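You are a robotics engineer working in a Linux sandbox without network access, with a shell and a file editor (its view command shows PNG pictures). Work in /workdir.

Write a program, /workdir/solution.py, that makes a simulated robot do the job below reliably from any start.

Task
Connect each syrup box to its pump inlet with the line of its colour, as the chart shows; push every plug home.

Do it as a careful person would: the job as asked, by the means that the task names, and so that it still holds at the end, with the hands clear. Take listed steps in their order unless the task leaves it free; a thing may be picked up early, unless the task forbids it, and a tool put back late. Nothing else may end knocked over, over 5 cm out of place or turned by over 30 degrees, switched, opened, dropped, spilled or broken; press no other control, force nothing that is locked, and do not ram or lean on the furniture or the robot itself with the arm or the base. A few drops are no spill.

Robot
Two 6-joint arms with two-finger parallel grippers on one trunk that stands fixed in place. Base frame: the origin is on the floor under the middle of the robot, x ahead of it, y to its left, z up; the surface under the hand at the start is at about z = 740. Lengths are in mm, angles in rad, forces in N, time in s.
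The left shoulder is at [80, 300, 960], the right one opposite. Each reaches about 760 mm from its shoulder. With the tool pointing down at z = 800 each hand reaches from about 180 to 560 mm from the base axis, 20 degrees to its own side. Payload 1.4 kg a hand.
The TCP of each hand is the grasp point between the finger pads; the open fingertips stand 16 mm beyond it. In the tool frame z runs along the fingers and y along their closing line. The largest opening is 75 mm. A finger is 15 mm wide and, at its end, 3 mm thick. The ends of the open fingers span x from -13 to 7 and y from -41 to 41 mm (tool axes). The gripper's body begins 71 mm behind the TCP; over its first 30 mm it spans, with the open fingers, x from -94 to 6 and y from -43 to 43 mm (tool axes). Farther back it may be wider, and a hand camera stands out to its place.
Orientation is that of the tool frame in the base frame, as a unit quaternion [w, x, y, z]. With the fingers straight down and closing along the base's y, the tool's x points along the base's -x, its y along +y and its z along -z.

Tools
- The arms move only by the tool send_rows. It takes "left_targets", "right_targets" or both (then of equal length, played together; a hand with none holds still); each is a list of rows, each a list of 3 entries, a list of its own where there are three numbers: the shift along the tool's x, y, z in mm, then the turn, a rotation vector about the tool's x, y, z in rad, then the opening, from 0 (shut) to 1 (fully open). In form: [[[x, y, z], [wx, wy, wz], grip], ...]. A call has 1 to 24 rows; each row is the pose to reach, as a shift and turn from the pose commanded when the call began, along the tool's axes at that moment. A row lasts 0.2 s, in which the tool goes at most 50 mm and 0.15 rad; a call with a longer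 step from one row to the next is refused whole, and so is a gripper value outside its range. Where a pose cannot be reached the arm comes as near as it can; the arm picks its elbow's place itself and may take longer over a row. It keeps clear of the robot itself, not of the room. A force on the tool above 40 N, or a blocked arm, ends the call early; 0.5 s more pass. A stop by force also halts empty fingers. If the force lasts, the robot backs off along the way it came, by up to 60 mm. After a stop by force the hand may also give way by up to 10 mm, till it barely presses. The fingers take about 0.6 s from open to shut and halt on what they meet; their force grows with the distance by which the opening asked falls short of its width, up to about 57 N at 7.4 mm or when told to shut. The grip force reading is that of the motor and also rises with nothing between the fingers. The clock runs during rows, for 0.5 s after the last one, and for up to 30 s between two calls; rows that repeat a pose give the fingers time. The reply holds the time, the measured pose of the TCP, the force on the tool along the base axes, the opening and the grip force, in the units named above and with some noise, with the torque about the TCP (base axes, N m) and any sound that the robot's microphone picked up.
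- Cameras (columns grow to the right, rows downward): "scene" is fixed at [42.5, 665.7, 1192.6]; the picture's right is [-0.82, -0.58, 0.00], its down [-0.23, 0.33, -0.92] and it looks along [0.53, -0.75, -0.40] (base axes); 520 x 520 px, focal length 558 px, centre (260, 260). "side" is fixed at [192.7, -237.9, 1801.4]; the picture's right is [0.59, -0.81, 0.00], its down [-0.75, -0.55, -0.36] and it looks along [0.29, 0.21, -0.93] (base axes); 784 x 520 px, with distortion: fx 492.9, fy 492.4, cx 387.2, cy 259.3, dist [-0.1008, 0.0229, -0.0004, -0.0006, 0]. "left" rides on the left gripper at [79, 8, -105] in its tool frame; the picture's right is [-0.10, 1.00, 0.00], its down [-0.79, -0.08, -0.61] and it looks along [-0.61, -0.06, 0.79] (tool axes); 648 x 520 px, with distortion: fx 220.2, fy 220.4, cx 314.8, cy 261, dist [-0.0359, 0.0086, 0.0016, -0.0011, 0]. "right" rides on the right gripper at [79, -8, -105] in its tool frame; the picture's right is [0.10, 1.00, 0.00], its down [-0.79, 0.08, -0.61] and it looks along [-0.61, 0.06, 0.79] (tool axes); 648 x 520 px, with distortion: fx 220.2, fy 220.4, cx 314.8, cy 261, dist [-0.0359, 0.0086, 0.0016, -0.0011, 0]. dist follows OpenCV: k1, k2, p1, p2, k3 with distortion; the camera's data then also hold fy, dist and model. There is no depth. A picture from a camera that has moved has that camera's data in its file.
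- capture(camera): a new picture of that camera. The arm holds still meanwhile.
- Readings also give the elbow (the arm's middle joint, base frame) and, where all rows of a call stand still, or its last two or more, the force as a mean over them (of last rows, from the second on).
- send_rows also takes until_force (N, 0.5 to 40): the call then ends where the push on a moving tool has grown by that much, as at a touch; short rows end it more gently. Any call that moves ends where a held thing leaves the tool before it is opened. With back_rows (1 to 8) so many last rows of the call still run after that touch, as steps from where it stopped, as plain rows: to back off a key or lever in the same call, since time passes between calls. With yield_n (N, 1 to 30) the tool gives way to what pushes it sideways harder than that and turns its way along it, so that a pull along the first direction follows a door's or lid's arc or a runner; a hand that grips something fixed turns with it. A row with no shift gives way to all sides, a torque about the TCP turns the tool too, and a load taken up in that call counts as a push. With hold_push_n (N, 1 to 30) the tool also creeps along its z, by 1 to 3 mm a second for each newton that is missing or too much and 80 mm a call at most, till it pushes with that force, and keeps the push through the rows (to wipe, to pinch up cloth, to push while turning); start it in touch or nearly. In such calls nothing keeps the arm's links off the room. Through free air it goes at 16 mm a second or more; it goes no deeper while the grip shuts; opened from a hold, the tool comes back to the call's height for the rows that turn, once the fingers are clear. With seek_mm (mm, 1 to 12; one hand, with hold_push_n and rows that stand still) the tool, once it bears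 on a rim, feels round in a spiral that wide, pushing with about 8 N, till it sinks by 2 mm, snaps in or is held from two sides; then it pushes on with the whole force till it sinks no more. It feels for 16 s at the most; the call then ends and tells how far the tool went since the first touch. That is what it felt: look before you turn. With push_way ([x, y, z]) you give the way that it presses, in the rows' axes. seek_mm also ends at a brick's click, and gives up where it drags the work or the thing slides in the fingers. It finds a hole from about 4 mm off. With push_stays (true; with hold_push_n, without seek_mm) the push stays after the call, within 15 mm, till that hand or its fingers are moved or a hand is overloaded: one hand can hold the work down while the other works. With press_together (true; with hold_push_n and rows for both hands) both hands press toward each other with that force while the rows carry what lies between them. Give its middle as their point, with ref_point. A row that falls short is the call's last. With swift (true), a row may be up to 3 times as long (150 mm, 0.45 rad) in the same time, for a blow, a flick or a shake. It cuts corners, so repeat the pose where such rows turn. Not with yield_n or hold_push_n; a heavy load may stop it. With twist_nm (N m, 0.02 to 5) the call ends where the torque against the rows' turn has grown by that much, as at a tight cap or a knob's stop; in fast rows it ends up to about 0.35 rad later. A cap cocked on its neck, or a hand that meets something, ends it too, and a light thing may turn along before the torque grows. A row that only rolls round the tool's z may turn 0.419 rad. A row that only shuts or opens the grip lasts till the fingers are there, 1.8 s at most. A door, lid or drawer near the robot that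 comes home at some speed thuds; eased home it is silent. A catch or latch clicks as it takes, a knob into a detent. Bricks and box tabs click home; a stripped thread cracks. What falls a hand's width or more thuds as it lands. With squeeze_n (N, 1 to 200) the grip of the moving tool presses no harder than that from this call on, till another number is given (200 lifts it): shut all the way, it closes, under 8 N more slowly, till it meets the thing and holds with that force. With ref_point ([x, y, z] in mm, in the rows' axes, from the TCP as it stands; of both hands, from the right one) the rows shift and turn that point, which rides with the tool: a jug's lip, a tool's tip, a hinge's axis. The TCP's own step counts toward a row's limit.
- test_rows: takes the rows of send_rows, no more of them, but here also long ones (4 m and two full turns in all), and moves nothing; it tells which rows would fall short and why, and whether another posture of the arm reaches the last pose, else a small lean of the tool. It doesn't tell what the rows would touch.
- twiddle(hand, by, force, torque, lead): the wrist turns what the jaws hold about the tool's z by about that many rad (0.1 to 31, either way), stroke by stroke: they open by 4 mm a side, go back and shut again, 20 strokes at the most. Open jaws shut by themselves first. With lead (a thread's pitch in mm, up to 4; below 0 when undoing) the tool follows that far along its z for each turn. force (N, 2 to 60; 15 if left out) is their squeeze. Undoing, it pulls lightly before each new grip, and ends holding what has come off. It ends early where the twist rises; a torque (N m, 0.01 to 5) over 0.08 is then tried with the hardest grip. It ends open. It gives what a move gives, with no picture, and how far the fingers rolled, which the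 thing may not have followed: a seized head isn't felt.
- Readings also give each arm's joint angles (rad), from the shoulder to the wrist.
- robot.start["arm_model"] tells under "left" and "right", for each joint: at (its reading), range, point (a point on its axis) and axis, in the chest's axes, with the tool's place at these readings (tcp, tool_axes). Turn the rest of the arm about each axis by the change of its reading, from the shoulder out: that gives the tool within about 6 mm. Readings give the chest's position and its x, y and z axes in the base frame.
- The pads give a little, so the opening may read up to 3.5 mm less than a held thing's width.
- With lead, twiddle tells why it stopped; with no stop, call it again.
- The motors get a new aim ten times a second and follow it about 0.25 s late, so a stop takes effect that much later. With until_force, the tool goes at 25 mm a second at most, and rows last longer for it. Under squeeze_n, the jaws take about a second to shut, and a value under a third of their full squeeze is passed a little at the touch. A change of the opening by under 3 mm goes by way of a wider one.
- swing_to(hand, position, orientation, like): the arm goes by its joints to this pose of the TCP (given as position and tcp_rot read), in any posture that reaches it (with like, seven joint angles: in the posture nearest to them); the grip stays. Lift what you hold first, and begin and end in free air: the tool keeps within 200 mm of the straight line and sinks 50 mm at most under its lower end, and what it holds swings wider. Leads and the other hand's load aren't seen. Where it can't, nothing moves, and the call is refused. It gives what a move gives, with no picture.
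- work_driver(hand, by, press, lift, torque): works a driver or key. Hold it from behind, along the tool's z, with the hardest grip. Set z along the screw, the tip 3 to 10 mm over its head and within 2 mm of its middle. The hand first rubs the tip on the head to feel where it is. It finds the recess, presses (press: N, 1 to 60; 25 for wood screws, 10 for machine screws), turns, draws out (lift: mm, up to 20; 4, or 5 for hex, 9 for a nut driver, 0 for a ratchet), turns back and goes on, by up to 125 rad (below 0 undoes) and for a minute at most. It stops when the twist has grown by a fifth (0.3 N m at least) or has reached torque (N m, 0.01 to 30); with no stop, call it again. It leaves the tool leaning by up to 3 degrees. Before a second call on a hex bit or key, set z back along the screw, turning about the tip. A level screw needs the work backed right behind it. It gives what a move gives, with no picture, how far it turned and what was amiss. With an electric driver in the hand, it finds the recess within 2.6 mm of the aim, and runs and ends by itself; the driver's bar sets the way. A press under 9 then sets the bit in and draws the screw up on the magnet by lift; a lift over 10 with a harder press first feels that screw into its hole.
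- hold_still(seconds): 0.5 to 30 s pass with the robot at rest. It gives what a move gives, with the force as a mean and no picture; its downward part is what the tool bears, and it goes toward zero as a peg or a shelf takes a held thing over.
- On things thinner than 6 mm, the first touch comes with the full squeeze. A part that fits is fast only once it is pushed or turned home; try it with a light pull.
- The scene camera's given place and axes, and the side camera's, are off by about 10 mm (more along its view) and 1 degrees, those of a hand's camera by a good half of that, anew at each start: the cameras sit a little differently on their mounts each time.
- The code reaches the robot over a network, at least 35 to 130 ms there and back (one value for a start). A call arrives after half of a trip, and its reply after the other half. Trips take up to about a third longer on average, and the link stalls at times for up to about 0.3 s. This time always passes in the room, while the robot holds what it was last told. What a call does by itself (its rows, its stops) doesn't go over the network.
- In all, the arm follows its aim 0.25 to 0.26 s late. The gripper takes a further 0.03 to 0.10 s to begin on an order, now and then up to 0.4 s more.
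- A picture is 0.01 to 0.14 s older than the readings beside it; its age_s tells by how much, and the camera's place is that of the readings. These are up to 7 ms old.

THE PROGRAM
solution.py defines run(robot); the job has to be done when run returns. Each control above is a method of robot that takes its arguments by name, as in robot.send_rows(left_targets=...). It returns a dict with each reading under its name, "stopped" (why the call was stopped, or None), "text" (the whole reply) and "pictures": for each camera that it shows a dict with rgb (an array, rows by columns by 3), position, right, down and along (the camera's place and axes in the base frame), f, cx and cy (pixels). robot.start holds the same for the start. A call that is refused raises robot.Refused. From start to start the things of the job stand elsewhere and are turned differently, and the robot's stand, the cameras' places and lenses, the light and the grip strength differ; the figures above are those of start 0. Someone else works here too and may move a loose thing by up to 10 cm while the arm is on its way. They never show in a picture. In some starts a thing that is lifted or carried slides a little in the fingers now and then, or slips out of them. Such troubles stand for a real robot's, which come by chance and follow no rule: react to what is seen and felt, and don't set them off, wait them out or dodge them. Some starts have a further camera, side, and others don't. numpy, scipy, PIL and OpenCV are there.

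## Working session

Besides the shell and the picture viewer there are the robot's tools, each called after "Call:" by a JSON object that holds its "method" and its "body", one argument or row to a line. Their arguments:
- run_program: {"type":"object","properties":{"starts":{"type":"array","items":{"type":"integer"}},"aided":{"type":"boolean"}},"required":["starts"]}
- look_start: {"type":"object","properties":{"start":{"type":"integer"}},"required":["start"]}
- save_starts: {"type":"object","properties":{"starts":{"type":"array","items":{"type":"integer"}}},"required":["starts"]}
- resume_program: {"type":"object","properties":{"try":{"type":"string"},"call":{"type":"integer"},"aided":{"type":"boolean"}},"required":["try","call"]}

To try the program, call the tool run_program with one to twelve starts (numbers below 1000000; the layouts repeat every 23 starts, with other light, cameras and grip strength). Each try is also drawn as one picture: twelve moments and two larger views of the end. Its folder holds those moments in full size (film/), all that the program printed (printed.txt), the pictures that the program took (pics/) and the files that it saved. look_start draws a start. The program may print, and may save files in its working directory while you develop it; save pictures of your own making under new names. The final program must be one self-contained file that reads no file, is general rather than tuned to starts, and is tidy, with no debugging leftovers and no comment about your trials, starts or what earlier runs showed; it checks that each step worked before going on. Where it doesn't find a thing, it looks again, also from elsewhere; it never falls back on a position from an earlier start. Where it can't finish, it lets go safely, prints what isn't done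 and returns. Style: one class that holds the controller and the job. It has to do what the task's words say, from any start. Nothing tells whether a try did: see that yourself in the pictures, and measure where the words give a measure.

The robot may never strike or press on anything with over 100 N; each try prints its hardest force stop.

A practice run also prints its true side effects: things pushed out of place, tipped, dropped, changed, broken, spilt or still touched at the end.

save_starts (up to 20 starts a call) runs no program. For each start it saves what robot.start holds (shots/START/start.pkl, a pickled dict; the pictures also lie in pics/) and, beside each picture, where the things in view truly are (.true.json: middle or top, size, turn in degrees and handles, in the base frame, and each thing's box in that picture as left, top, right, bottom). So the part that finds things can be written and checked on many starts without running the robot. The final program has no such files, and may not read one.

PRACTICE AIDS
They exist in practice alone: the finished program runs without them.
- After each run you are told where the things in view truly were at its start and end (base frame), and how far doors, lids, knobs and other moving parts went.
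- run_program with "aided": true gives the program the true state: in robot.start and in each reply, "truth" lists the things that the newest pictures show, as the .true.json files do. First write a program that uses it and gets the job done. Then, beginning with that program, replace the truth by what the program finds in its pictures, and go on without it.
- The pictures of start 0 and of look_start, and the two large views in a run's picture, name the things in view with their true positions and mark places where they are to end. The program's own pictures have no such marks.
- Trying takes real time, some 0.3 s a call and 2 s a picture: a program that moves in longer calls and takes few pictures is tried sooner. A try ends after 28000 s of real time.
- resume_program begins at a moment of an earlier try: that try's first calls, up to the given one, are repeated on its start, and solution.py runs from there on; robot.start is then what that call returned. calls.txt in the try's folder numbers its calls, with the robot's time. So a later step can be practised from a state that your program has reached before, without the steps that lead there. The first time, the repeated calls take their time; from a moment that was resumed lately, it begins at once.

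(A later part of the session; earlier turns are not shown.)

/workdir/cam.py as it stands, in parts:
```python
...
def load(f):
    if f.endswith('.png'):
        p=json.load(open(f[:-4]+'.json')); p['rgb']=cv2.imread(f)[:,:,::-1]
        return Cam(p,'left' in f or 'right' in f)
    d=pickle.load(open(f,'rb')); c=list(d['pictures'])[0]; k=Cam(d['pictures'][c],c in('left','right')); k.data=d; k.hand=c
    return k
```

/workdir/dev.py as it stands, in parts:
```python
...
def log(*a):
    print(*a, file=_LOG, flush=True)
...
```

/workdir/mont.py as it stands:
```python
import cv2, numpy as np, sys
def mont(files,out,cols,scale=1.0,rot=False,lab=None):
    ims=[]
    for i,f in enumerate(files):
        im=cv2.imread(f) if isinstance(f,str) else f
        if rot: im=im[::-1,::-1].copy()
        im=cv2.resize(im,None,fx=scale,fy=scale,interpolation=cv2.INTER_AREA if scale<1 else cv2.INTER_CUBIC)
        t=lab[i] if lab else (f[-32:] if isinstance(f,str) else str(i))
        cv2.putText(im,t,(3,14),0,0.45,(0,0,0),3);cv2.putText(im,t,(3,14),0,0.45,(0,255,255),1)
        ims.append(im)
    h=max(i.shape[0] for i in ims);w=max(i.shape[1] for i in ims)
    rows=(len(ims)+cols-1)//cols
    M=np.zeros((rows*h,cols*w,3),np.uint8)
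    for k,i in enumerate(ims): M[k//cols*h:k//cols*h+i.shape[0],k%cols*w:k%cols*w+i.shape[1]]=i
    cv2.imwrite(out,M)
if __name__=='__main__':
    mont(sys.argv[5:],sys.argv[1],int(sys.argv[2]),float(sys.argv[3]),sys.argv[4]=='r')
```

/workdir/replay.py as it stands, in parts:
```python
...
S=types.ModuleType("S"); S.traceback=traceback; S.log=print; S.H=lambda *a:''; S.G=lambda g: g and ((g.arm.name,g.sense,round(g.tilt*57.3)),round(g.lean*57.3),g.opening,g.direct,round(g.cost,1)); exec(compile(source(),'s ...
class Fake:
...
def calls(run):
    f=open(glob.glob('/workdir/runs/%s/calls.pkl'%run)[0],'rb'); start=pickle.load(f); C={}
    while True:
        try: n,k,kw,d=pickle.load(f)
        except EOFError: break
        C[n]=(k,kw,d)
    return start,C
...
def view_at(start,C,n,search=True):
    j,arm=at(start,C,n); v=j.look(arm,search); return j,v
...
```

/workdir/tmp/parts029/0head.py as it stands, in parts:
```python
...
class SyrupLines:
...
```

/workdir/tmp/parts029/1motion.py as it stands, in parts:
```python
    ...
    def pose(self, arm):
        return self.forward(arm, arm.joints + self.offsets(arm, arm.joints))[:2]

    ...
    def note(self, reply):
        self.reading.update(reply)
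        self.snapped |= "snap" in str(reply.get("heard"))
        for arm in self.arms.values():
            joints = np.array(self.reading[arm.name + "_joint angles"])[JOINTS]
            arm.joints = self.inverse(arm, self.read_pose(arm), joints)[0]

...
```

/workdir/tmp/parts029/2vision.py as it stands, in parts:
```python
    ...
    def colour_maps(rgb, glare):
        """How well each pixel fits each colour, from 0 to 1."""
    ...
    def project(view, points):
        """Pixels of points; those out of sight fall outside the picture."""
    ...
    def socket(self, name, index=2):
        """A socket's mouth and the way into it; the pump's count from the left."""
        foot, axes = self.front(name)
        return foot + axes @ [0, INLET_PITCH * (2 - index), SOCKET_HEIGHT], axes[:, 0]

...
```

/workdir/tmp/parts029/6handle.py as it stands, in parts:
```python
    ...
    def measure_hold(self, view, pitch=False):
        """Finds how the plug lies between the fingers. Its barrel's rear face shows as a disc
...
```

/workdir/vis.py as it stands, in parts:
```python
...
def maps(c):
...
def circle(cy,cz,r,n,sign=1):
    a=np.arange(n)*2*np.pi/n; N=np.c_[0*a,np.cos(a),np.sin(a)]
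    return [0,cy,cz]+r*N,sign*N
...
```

```bash
cd /workdir && sed -n 252,262p runs/029_start4647/log.txt | cut -c1-170; sed -n '351,527p' runs/029_start4647/log.txt | grep -v "^   F" | cut -c1-150; python3 replay.py 029_start4647 716 930
```

```text
   ? orange orange [ 408. -106.  749.] -96 1.32 ('left', 1, 25) lean0 sk0 o33 relay 3.5 5.5
   ? green green [ 509. -159.  749.] -91 1.28 ('right', 1, 42) lean20 sk26 o39 direct 1.5 7.0
HANDLE 394 580.4 orange orange ('left', 1, 25) lean0 sk0 o33 relay 3.5
 look_for 397 0.0 [(array([ 0.43,  1.26, -0.18]), -96, np.float64(1.18), np.float64(0.6))]
  cover 0.0
  clasp 401 ('left', 1, 25) lean0 sk0 o33 relay 3.5 -3.0 [ 1.94 -1.69  4.43] width 17.1
 set_down 402 (array([ 443.27, -120.  ,  749.  ]), -53) 17.1
   ? orange orange [ 444. -124.  749.] -68 1.43 ('right', 1, 42) lean0 sk0 o33 direct 0.0 6.5
   ? green green [ 509. -159.  749.] -93 1.31 ('right', 1, 42) lean20 sk26 o39 direct 1.5 7.0
HANDLE 414 618.2 orange orange ('right', 1, 42) lean0 sk0 o33 direct 0.0
 look_for 416 0.07 [(array([-1.84,  1.1 , -0.13]), -69, np.float64(1.24), np.float64(0.62))]
HANDLE 716 1158.7 green green ('right', 1, 42) lean0 sk26 o39 direct 0.9
 look_for 718 0.14 []
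  hoses 10.0
  cover 0.0
  clasp 722 ('right', 1, 42) lean0 sk26 o33 direct 0.9 5.5 [0.5  3.32 4.8 ] width 15.6
 present 729 True [ 532.39 -294.71   -0.01] held [ 0.32 -0.   23.06] 43.2
  hold 729 [0.   0.   0.25] 0.0 0.39
  gap 11 732 True [-10.72   3.62   2.68] [-4.24 -0.43 -3.22  2.71  4.38 -2.32]
  astray [-5.  2.  1.]
  gap 5 735 True [-4.83  0.08  2.82] [-5.46  0.26  1.09 -4.27  6.85 -2.15]
  hold 735 [ 2.   0.3 -1.5] -3.5 0.45
  peck 736 [0.  1.6] [ 0.12 -1.22 -4.19]
  peck 741 [ 0.86 -0.6 ] [ 0.13 -0.82 -6.65]
  peck 746 [1.18 4.1 ] [-0.04  0.72 -1.77]
  peck 751 [2.32 1.6 ] [-0.1   1.8  -1.77]
  peck 756 [-1.64  1.6 ] [ 0.05 -2.18 -3.18]
  gap 11 763 True [-10.34  -1.08   0.96] [-5.18 -2.96  0.34  2.91  3.61 -4.29]
  gap 5 765 True [-5.45  0.19  1.18] [-5.24 -2.53  0.95 -0.09  3.78 -4.67]
  hold 765 [0.   0.3  0.25] -0.5 0.59
  peck 766 [0.  1.6] [-0.22 -0.41 -3.28]
  peck 771 [ 2.08 -1.4 ] [ 0.48  2.05 -5.35]
  peck 776 [-1.77 -1.4 ] [-0.3  -1.88 -5.78]
  peck 781 [2.07 4.6 ] [0.23 0.15 0.07]
  peck 786 [-0.65  4.6 ] [-0.26 -1.39  0.92]
 INSERT FAILED 791
 set_down 791 (array([ 443., -300.,  749.]), -62) 14.0
   ? green green [ 435. -309.  749.] -79 1.33 ('right', 1, 42) lean0 sk0 o33 direct 0.0 5.4
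HANDLE 804 1278.3 green green ('right', 1, 42) lean0 sk0 o33 direct 0.0
 look_for 806 0.07 [(array([-0.95, -8.82,  0.04]), -87, np.float64(1.28), np.float64(0.83))]
  cover 0.0
  clasp 810 ('right', 1, 42) lean0 sk0 o33 direct 0.0 -3.0 [-0.07 -0.43  1.65] width 16.9
 present 818 False [ 531.96 -294.41   -0.01] held [-8.47  0.   16.8 ] 42.1
 present 821 True [ 530.78 -295.14   -0.01] held [-8.47  0.   16.8 ] 42.1
  hold 821 [ 0.   -1.5   8.75] 0.0 0.32
  gap 11 826 True [-9.98 -3.23  3.19] [ 3.86  0.48  1.8  -4.68  4.64 -0.79]
  gap 5 828 True [-5.96 -0.49  1.04] [ 2.05  0.06 -1.16  0.48  1.29 -1.23]
  hold 828 [ 0.   0.6 -2. ] -0.25 0.64
  peck 829 [0.  1.6] [4.27 1.   1.54]
  peck 830 [0.  1.6] [4.06 0.6  0.46]
  peck 831 [0.  1.6] [ 1.72  0.33 -3.51]
  peck 836 [-0.17 -0.6 ] [ 1.57 -0.5  -4.69]
  peck 841 [0.29 4.1 ] [-2.1   0.09 -1.54]
  peck 842 [0.29 4.1 ] [-0.88  0.05  0.56]
  peck 847 [2.14 1.6 ] [-0.12  2.92 -3.39]
  peck 852 [-2.55  1.6 ] [ 1.12 -0.27 -2.46]
  gap 11 859 True [-12.43   0.48   0.11] [ 0.42 -1.72 -5.01  3.22 -1.31 -1.2 ]
  astray [-3.  0.  4.]
  gap 5 862 True [-4.57 -0.32  1.99] [ 1.38  0.33 -1.42  1.56 -0.33 -0.68]
  hold 862 [ 0.   -0.3  -0.25] -0.25 0.66
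  peck 863 [0.  1.6] [-0.3  -0.3  -3.14]
  peck 868 [ 2.  -1.4] [ 1.54 -0.03 -4.82]
  peck 873 [-0.33 -1.4 ] [ 0.69 -0.47 -5.24]
  peck 878 [2.13 4.6 ] [-2.95  1.54 -2.13]
  peck 879 [2.13 4.6 ] [-0.55  2.66 -1.05]
  peck 884 [-2.39  4.6 ] [-0.06 -1.15  0.26]
 INSERT FAILED 889
 set_down 889 (array([ 403.16, -340.  ,  749.  ]), -68) 16.9
   ? green green [ 396. -343.  749.] -66 1.36 ('right', 1, 42) lean0 sk0 o33 direct 0.0 7.0
HANDLE 902 1415.9 green green ('right', 1, 42) lean0 sk0 o33 direct 0.0
 look_for 904 0.14 [(array([ 1.5 , -9.5 , -0.03]), -71, np.float64(1.23), np.float64(0.77))]
  cover 0.0
  clasp 908 ('right', 1, 42) lean0 sk0 o33 direct 0.0 -3.0 [-0.08  1.73  2.24] width 16.7
 present 914 False [ 530.47 -294.61   -0.02] held [-8.45 -0.   16.82] 42.0
 present 917 True [ 530.12 -295.37   -0.01] held [-8.45 -0.   16.82] 42.0
  hold 917 [ 0.  -1.5  8.5] 0.0 0.28
  gap 11 922 True [-9.86 -2.87  3.57] [ 1.12  0.14 -2.31  5.94  0.3   2.39]
  gap 5 924 True [-6.4   0.44  1.86] [-1.69  2.14 -4.33  5.52 -4.18 -0.14]
  hold 924 [ 0.    0.9  -2.25] -0.25 0.6
  peck 925 [0.  1.6] [5.47 1.1  1.28]
  peck 926 [0.  1.6] [4.25 0.22 1.16]
  peck 927 [0.  1.6] [ 0.86  0.24 -0.96]
  peck 932 [-0.14 -0.6 ] [ 2.41  0.18 -4.09]
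  peck 937 [-0.12  4.1 ] [-2.16 -0.22 -1.11]
  peck 938 [-0.12  4.1 ] [-0.55 -0.54  0.32]
  peck 943 [2.27 1.6 ] [ 0.68  1.03 -2.73]
  peck 948 [-1.11  1.6 ] [ 0.62 -0.29 -2.82]
  gap 11 955 True [-10.27  -0.12   2.5 ] [-0.37  1.3  -4.07  9.85 -2.39  1.77]
  gap 5 957 True [-5.46  0.18  2.27] [ 0.14  2.77 -1.68  3.55 -0.75 -0.61]
  hold 957 [ 0.   -0.3  -0.25] -0.5 0.62
  peck 958 [0.  1.6] [-0.11 -0.3  -3.63]
  peck 963 [ 2.01 -1.4 ] [ 1.63 -0.36 -4.87]
  peck 968 [-0.09 -1.4 ] [-0.25 -0.6  -5.06]
  peck 973 [2.35 4.6 ] [-2.82  0.65 -1.3 ]
  peck 974 [2.35 4.6 ] [-0.36  1.15 -0.36]
  peck 979 [-1.17  4.6 ] [ 0.03 -0.41 -0.13]
 INSERT FAILED 984
 set_down 984 (array([ 483.28, -260.  ,  749.  ]), -20) 16.7
```

View /workdir/tmp/a.jpg

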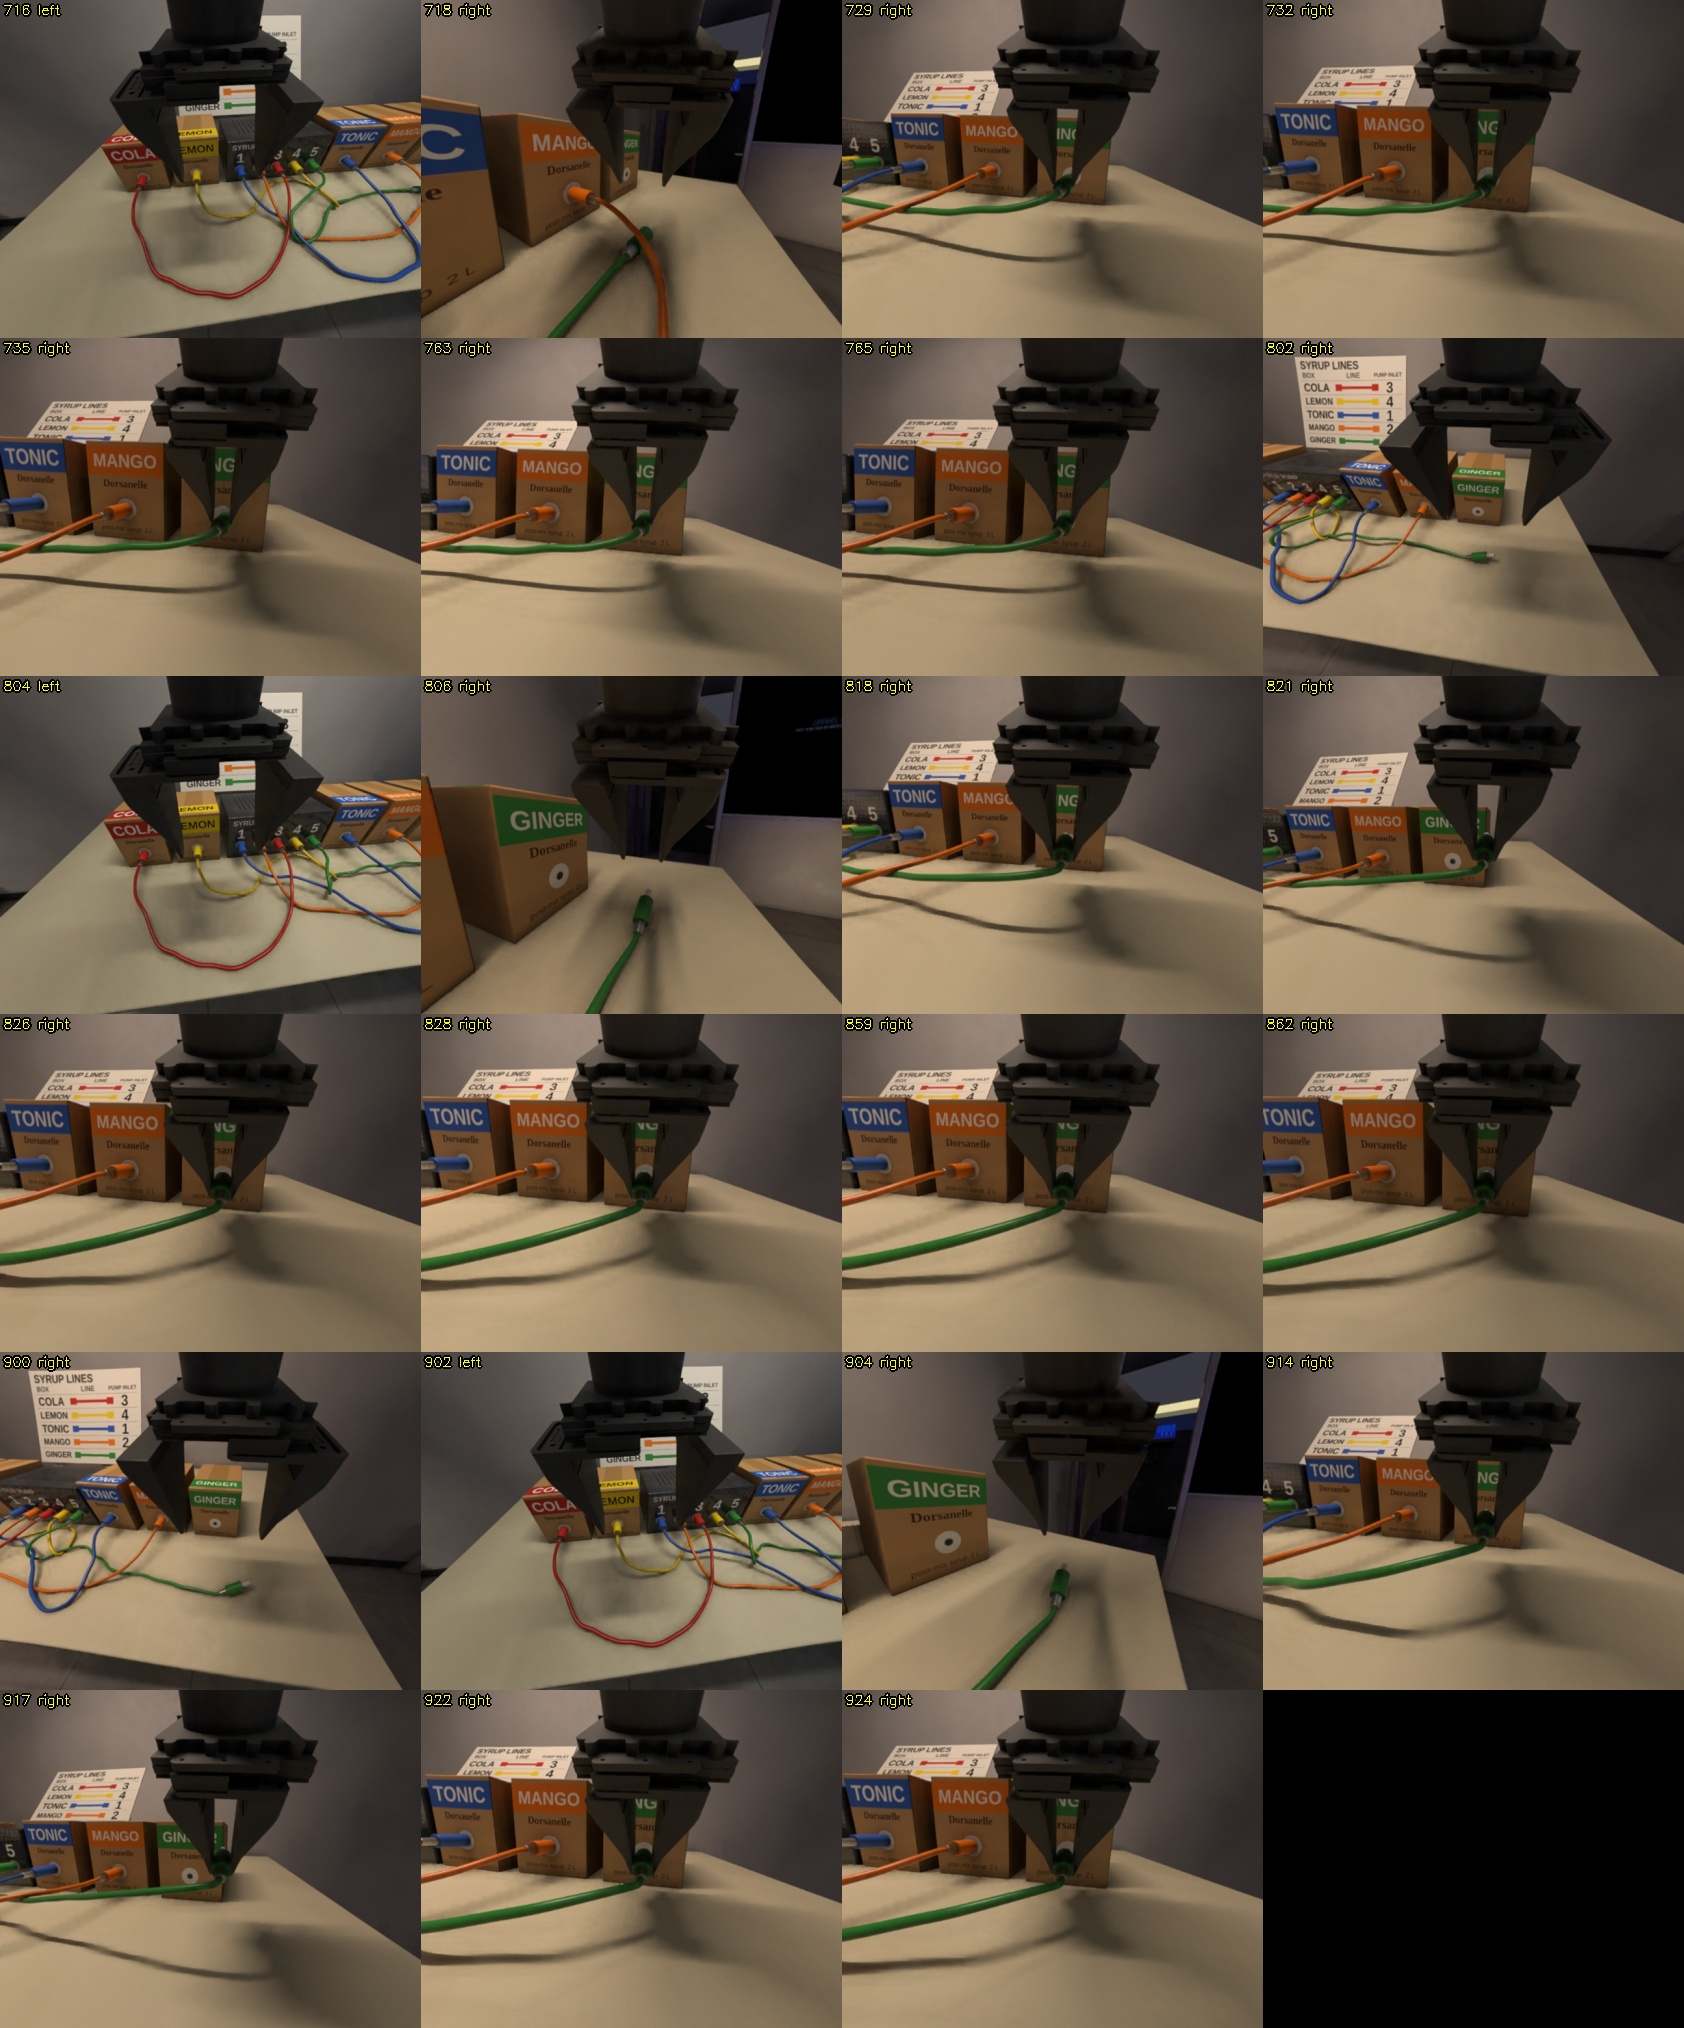

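```bash
cd /workdir && sed -n 1,52p parts/2vision.py; cat t_hold7.py
```

```text
    # ---------------------------------------------------------------- pictures

    def snap(self, arm):
        """A new picture from a hand camera, turned upright, with its colour maps."""
        picture = self.robot.capture(camera=arm.name)["pictures"][arm.name]
        rgb = np.asarray(picture["rgb"])[::-1, ::-1].astype(np.float32)
        size = np.array(rgb.shape[1::-1])
        view = Record(
            arm=arm, joints=arm.joints, opening=self.reading[arm.name + "_opening"], size=size,
            focal=np.array([picture["f"], picture.get("fy", picture["f"])]),
            centre=size - 1 - np.array([picture["cx"], picture["cy"]]),
            lens=np.array(picture.get("dist", np.zeros(5))) * [1, 1, -1, -1, 1])
        self.place_camera(view)
        self.mask_view(view)
        if arm.gains is None:
            arm.gains = self.balance(view, rgb)
        view.rgb = rgb * arm.gains
        view.maps = self.colour_maps(view.rgb, np.clip((rgb[..., 0] - 238) / 14, 0, 1))
        return view

    def balance(self, view, rgb):
        """A camera's gains that give the table under its hand a standard colour."""
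        spots = np.mgrid[0:150:5, -150:150:5, 0:1].reshape(3, -1).T + [*view.tool[0][:2], TABLE]
        colours = self.sample(rgb, self.project(view, spots)) + 1
        unclipped = colours[colours[:, 0] <= max(240, np.percentile(colours[:, 0], 20))]
        tint = np.median(unclipped / unclipped[:, 2:], axis=0)
        return np.float32(TABLE_COLOUR / (tint * np.percentile(colours[:, 2], 75)))

    @staticmethod
    def colour_maps(rgb, glare):
        """How well each pixel fits each colour, from 0 to 1."""
        def above(excess, blur):
            return np.clip(excess / blur + 0.5, 0, 1)

        smooth = cv2.GaussianBlur(rgb, (0, 0), 0.6)
        hue, saturation, value = cv2.split(cv2.cvtColor(smooth, cv2.COLOR_RGB2HSV))
        maps = {}
        for colour, (middle, tolerance, least) in COLOURS.items():
            if colour in ("orange", "yellow"):  # overexposure turns them greener
                middle, tolerance = middle + 5 * glare, tolerance + 4 * glare
            if colour == "orange":  # where it is as dim as cardboard it has to be purer
                least = np.clip(least + (200 - value) / 220, least, 0.73)
            maps[colour] = (above(tolerance - np.abs((hue - middle + 180) % 360 - 180), 3)
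                            * above(saturation - least, 0.1) * above(value - 25, 15))
        near = np.ones((9, 9))
        grey = maps["grey"] = smooth.min(axis=2)
        maps["pale"] = np.log((grey + 12) ** 2 / (value + 12))
        maps["white"] = above(0.36 - saturation, 0.12)
        maps["bright"] = above(grey / (cv2.dilate(grey, near) + 1) - 0.7, 0.3)
        maps["dark"] = above(0.68 - value / (cv2.dilate(value, near) + 1), 0.3)
        return maps

from t_hold6 import *
DEG=S.DEG;Y=S.Y;Z=S.Z;BARREL_END=15
def make(w1=1,w2=1,c=12,s0=.5,wf=.5,pz=.005,pr=.01,px=.008,amax=140,rin=7.9,rout=9.3,fin=8.0,fout=9.6,wd=0,hid=.3,fa=49,q=10,ws=0):
  def measure_hold(view, pitch=False):
        self=J
        held, (position, turn) = view.arm.held, view.tool
        frame = np.array([held.axis, Y, np.cross(held.axis, Y)])
        middle = held.centre * [1, 0, 1]
        shifts = np.moveaxis(np.mgrid[-18:13:2.0, -1.5:1.6:0.3, -9:9.1:0.25], 0, 3)
        grey=view.maps['grey']; value=cv2.GaussianBlur(view.rgb,(0,0),.6).max(2)
        pale=(w1+w2)*np.log(grey+c)-w2*np.log(value+c)
        def rim(image,end, angles, radius):
            spokes = np.outer(np.cos(angles * DEG), frame[2]) + np.outer(np.sin(angles * DEG), Y)
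            points = (middle + end * BARREL_END * held.axis + shifts @ frame
                      + radius * spokes[:, None, None, None])
            return self.sample(image, self.project(view, position + points @ turn.T))
        inner, outer = (rim(pale,-1, np.linspace(-amax, amax, 24), radius) for radius in (rin, rout))
        rear = np.tanh((outer-inner) / s0).mean(axis=0)
        inner, outer = (rim(grey,1, np.linspace(-fa, fa, 11), radius) for radius in (fin, fout))
        top=np.percentile(outer,95); front = np.tanh((outer - inner) / top / 0.4)-ws*np.clip(inner/top-.5,0,1)
        front = front.mean(axis=0)*(1-wd)+wd*np.percentile(front,q,axis=0)
        rise = shifts[0, 0, :, 2] - shifts[0, 0, :, 2:]
        sight = (view.arm.camera[0] - middle) @ frame.T
        hidden = rise < 4 + 2 * BARREL_END * sight[2] / sight[0]
        scores = (rear[..., None] + wf * pitch * np.where(hidden, hid, front[:, :, None])
                  - pr * np.abs(rise) - np.abs(shifts) @ [[px], [0], [pz]])
        best = np.unravel_index(scores.argmax(), scores.shape)
        held.centre = middle + (shifts[best[:3]] + Z * rise[best[2:]] / 2) @ frame
        held.axis = self.unit(2 * BARREL_END * held.axis + rise[best[2:]] * frame[2])
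  return measure_hold
if __name__=='__main__':
  D=data(['015*'])
  for a in sys.argv[1:]:
    print('--',a); evaluate(D,eval('make(%s)'%a),1)
```

```bash
cd /workdir && cat t_hold6.py; cat > t_hold8.py <<'E'
from replay import *
import re,copy
def attempts(pats):
    for pat in pats:
      for d in sorted(glob.glob('runs/'+pat)):
        t=open(d+'/log.txt').read()
        for blk in t.split('HANDLE ')[1:]:
            hs=[int(n) for n in re.findall(r'^  hold (\d+)',blk,re.M)]
            if not hs: continue
            ps=[int(n) for n in re.findall(r'^ present (\d+)',blk,re.M)]
            yield d[5:],blk.split()[2],blk.split()[3],hs,ps,len(re.findall(r'F 3.0',blk)),' DONE' in blk
def crop(j,v,held,old=None,sc=4):
    P,R=v.tool; c=j.project(v,(P+R@np.array([-3,0,14.]))[None])[0].astype(int)
    x0,y0=c[0]-38,c[1]-38
    im=(255*(v.rgb[y0:y0+90,x0:x0+76,::-1].clip(0,255)/255)**.6).astype('u1'); im=cv2.resize(im,None,fx=sc,fy=sc,interpolation=cv2.INTER_CUBIC)
    for h,cols in ((old,[(255,255,255),None]),(held,[(255,0,255),(255,255,0)])):
        if h is None: continue
        up=np.cross(h.axis,S.Y); a=np.arange(0,360,15)*S.DEG
        for end,col in zip((-1,1),cols):
            if col is None: continue
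            pts=h.centre+end*15*h.axis+9*(np.outer(np.cos(a),up)+np.outer(np.sin(a),S.Y))
            for q in j.project(v,P+pts@R.T): cv2.circle(im,tuple(((q-[x0,y0]+.5)*sc).round().astype(int)),1,col,-1)
    return im
if __name__=='__main__':
    ims=[];lab=[];cur=None
    for run,col,front,hs,ps,n,ok in attempts(sys.argv[2:]):
        if n<int(sys.argv[1]): continue
        if run!=cur: st,C=calls(run); cur=run
        for k in hs[:2]:
            j,v=view_at(st,C,k); old=copy.deepcopy(v.arm.held); j.measure_hold(v,k not in ps)
            ims.append(crop(j,v,v.arm.held,old,3)); lab.append('%s %d %d%s'%(run[9:],k,n,'ok' if ok else 'X'))
    mont(ims,'tmp/a.jpg',8,1,lab=lab)
E
python3 t_hold8.py 6 '029*' '027*' | wc -l
```

```text
from replay import *
import re,os,copy
def nums(s): return [float(x) for x in re.findall(r'-?\d+\.?\d*(?:e[-+]\d+)?',s)]
def build(run):
    s,C=calls(run); out=[]; cur=None
    for l in open('runs/%s/log.txt'%run):
        t=l.split()
        if not t: continue
        if t[0]=='HANDLE': cur=dict(run=run,h=int(t[1]),colour=t[3],front=t[4],pics=[],pecks=[],dmax=0,tilt=None); out.append(cur)
        elif t[0]=='present':
            m=re.search(r'tilt (\d+)/([\d.]+)',l)
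            if m and not cur['pics']: cur['tilt']=float(m[2])-int(m[1])
            cur['np']=cur.get('np',0)+1
        elif t[0]=='hold': cur['pics'].append(int(t[1]))
        elif t[0]=='peck': cur['pecks'].append(int(t[1])); cur['dmax']=0
        elif t[0]=='F': cur['dmax']=max(cur['dmax'],nums(l)[1])
    res=[]
    for c in out:
        if c['dmax']<6.5 or not c['pecks'] or c['np']>1: continue
        n=c['pics'][-1]; j,v=view_at(s,C,n,False); arm=v.arm
        port=[p for p in j.ports if p.colour==c['colour'] and p.front==c['front']][0]
        j.note(C[c['pecks'][-1]][2]); P,R=j.pose(arm); c['tip']=(j.socket(port.front,port.index)[0]-P)@R
        c['views']=[]
        for n in c['pics'][:2]:
            j,v=view_at(s,C,n,False)
            x0,y0=250,200
            v.centre=v.centre-[x0,y0]; v.rgb=v.rgb[y0:y0+170,x0:x0+170].copy(); v.maps=v.hand=v.hidden=None
            c['views'].append(v)
        res.append(c)
    return res
def data(pats):
    D=[]
    for pat in pats:
        for r in sorted(glob.glob('runs/'+pat)):
            f='tmp/hold_%s.pkl'%r[5:]
            if not os.path.exists(f): pickle.dump(build(r[5:]),open(f,'wb'))
            D+=pickle.load(open(f,'rb'))
    for c in D:
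        for v in c['views']: v.maps=S.SyrupLines.colour_maps(v.rgb,0*v.rgb[...,0])
    return D
def evaluate(D,fn,draw=0):
    E=[];ims=[]
    s,C=None,None
    for c in D:
        h=copy.deepcopy(c['views'][0].arm.held); F=np.array([h.axis,S.Y,np.cross(h.axis,S.Y)]); arm=c['views'][0].arm
        def err():
            e=h.centre+31*h.axis-c['tip']; sight=h.centre-arm.camera[0]; d=e@h.axis
            return [d,*(F@(e-d*sight/(sight@h.axis)))[1:]]
        e=err(); hs=[]
        for v,p in zip(c['views'],(0,1)):
            h0=v.arm.held; v.arm.held=h; fn(v,p); v.arm.held=h0; e+=err(); hs.append(copy.deepcopy(h))
        E.append(e+[57.3*h.axis@F[2]-(c['tilt'] or 0)]); c['hs']=hs
    E=np.array(E); print('med',np.median(E,0)); print('std',E.std(0)); print('>1.5',(np.abs(E-np.median(E,0))>1.5).sum(0),len(E))
    if draw:
        lab=[]
        for i in np.argsort(-np.abs(E[:,8]-np.median(E[:,8]))-0.4*np.abs(E[:,5]))[:12]:
            for v,h in zip(D[i]['views'],D[i]['hs']):
                P,R=v.tool; cc=J.plug_corners(P+R@h.centre,R@h.axis); q=J.project(v,cc[24:48]).mean(0).astype(int).clip(52,130)
                w=copy.copy(v); w.rgb=255*(v.rgb/255)**.7
                ims.append(show(w,cc[24:48:2],cc[:24:2],sc=4,crop=(q[0]-38,q[1]-50,q[0]+38,q[1]+36))); lab.append(D[i]['run'][9:]+' %d %s'%(D[i]['h'],E[i,[2,5,8,9]].round(1)))
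        mont(ims,'tmp/a.jpg',6,1,lab=lab)
    return E
J=S.SyrupLines.__new__(S.SyrupLines); J.robot=Fake(); S.log=lambda *a:None
if __name__=='__main__':
    D=data(sys.argv[1:]); evaluate(D,J.measure_hold,1)
34
```

View /workdir/tmp/a.jpg

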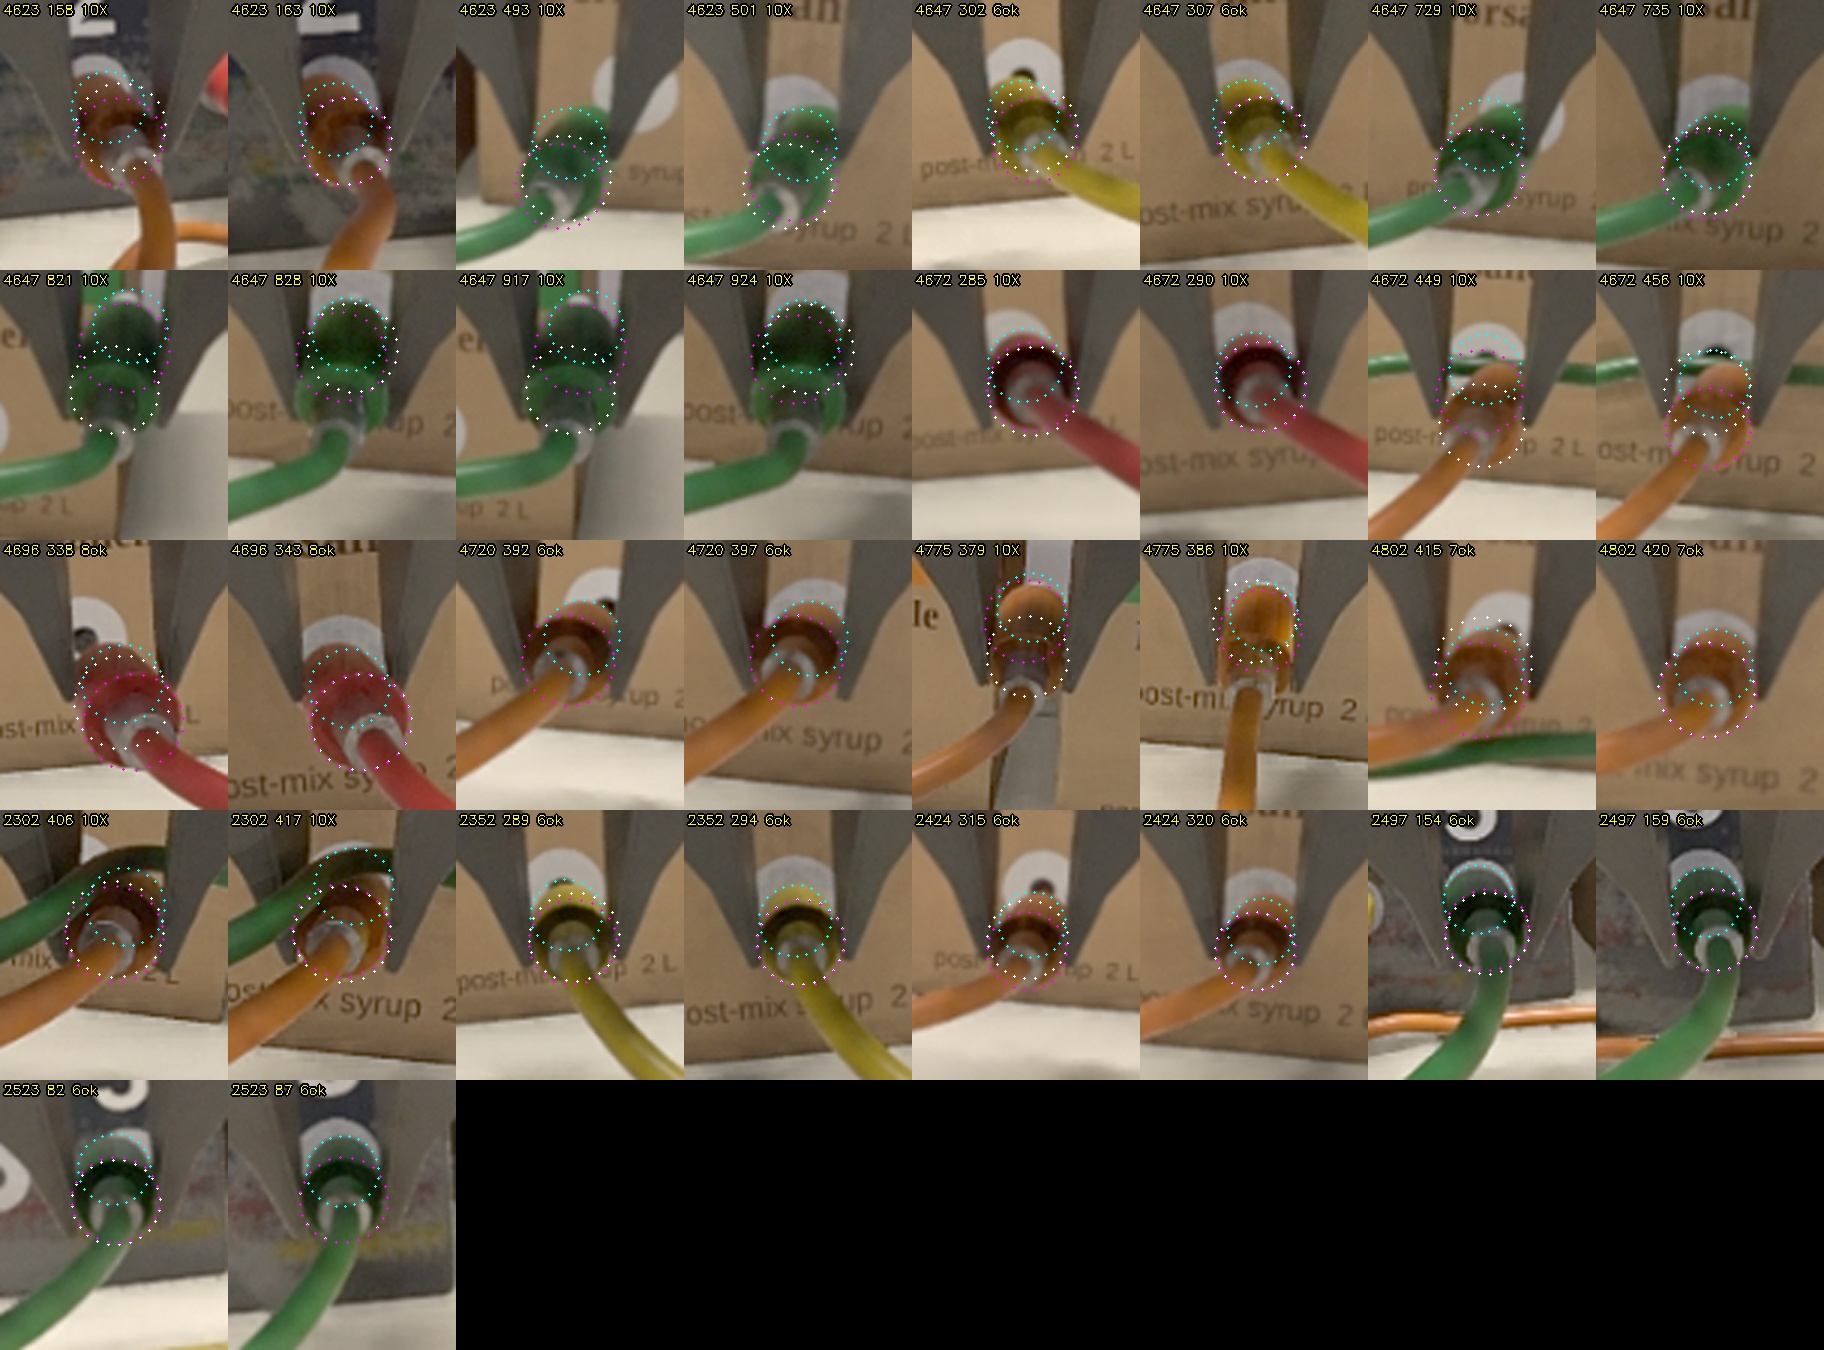

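```bash
cd /workdir && cat > t_hold9.py <<'E'
from replay import *
import re,os,copy
def nums(s): return [float(x) for x in re.findall(r'-?\d+\.?\d*(?:e[-+]\d+)?',s)]
def build(run):
    s,C=calls(run); out=[]; cur=None
    for l in open('runs/%s/log.txt'%run):
        t=l.split()
        if not t: continue
        if t[0]=='HANDLE': cur=dict(run=run,h=int(t[1]),colour=t[3],front=t[4],pics=[],pecks=[],dmax=0,n=0,np=0); out.append(cur)
        elif cur is None: continue
        elif t[0]=='present' and t[2]=='True': cur['np']+=1
        elif t[0]=='hold': cur['pics'].append(int(t[1]))
        elif t[0]=='peck': cur['pecks'].append(int(t[1])); cur['dmax']=0
        elif t[0]=='F': cur['dmax']=max(cur['dmax'],nums(l)[1]); cur['n']+=t[1]=='3.0'
    res=[]
    for c in out:
        if not c['pecks'] or c['np']>1: continue
        n=c['pics'][-1]; j,v=view_at(s,C,n,False); arm=v.arm
        port=[p for p in j.ports if p.colour==c['colour'] and p.front==c['front']][0]
        j.note(C[c['pecks'][-1]][2]); P,R=j.pose(arm); c['tip']=(j.socket(port.front,port.index)[0]-P)@R if c['dmax']>6.5 else None
        c['views']=[]
        for n in c['pics'][:2]:
            j,v=view_at(s,C,n,False)
            x0,y0=250,200
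            v.centre=v.centre-[x0,y0]; v.rgb=v.rgb[y0:y0+170,x0:x0+170].astype('f2'); v.maps=v.hand=v.hidden=None
            c['views'].append(v)
        res.append(c)
    return res
def data(pats):
    D=[]
    for pat in pats:
        for r in sorted(glob.glob('runs/'+pat)):
            f='tmp/hold9_%s.pkl'%r[5:]
            if not os.path.exists(f): pickle.dump(build(r[5:]),open(f,'wb'))
            D+=pickle.load(open(f,'rb'))
    return D
S.log=lambda *a:None
if __name__=='__main__': print(len(data(sys.argv[1:])))
E
tail -12 replay.py; (python3 t_hold9.py '018*' '019*' '020*' & python3 t_hold9.py '023*' '027*' '029*'; wait)
```

```text
        if len(pts)==0: continue
        if pts.shape[-1]==3: pts=S.SyrupLines.project(v,pts)
        for q in pts: cv2.circle(im,tuple((((q+.5)*sc-.5)*16).astype(int)),12,col,-1,cv2.LINE_AA,4)
    if crop: im=im[crop[1]*sc:crop[3]*sc,crop[0]*sc:crop[2]*sc].copy()
    return im
def fronts(job): return np.vstack([job.front(n)[0]+o[1]@job.front(n)[1].T for n in job.found for o in job.front_outline(n)])
def view_at(start,C,n,search=True):
    j,arm=at(start,C,n); v=j.look(arm,search); return j,v
if __name__=='__main__':
    start,C=calls(sys.argv[1]); cs=caps(C); a,b=int(sys.argv[2]),int(sys.argv[3]); cs=[n for n in cs if a<=n<=b]
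    crop=len(sys.argv)>4
    mont([pic(C,n)[170:400,200:460].copy() if crop else pic(C,n) for n in cs],'tmp/a.jpg',4 if len(cs)>6 or crop else 3,(1.5 if crop else 0.65 if len(cs)>6 else 0.8),lab=['%d %s'%(n,C[n][1]['camera']) for n in cs])
364
368
```

```bash
cd /workdir && cat > t_hold10.py <<'E'
from t_hold9 import *
from t_hold8 import crop
J=S.SyrupLines.__new__(S.SyrupLines); J.robot=Fake()
def prep(c):
    for v in c['views']:
        if v.maps is None: v.rgb=v.rgb.astype('f4'); v.maps=S.SyrupLines.colour_maps(v.rgb,0*v.rgb[...,0])
ALL=['018*','019*','020*','023*','027*','029*']
if __name__=='__main__':
    D=data(ALL); F=[c for c in D if c['tip'] is None]
    print(len(D),np.bincount([c['n'] for c in D]),len(F))
    ims=[];lab=[]
    for c in F:
        prep(c); v=c['views'][1]; h=v.arm.held; J.measure_hold(v,True)
        ims.append(crop(J,v,h,None,3)); lab.append(c['run'][9:]+' %d %d'%(c['pics'][1],c['n']))
        w=copy.copy(v); w.rgb=np.repeat(255*np.clip((v.maps['pale'][...,None]-0.5)/4,0,1)**(1/.6),3,2); ims.append(crop(J,w,None,None,3)); lab.append('')
    mont(ims,'tmp/a.jpg',8,1,lab=lab)
E
python3 t_hold10.py
```

```text
732 [  0 560 103  15  16   5  10   3   3   1  15   1] 16
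```

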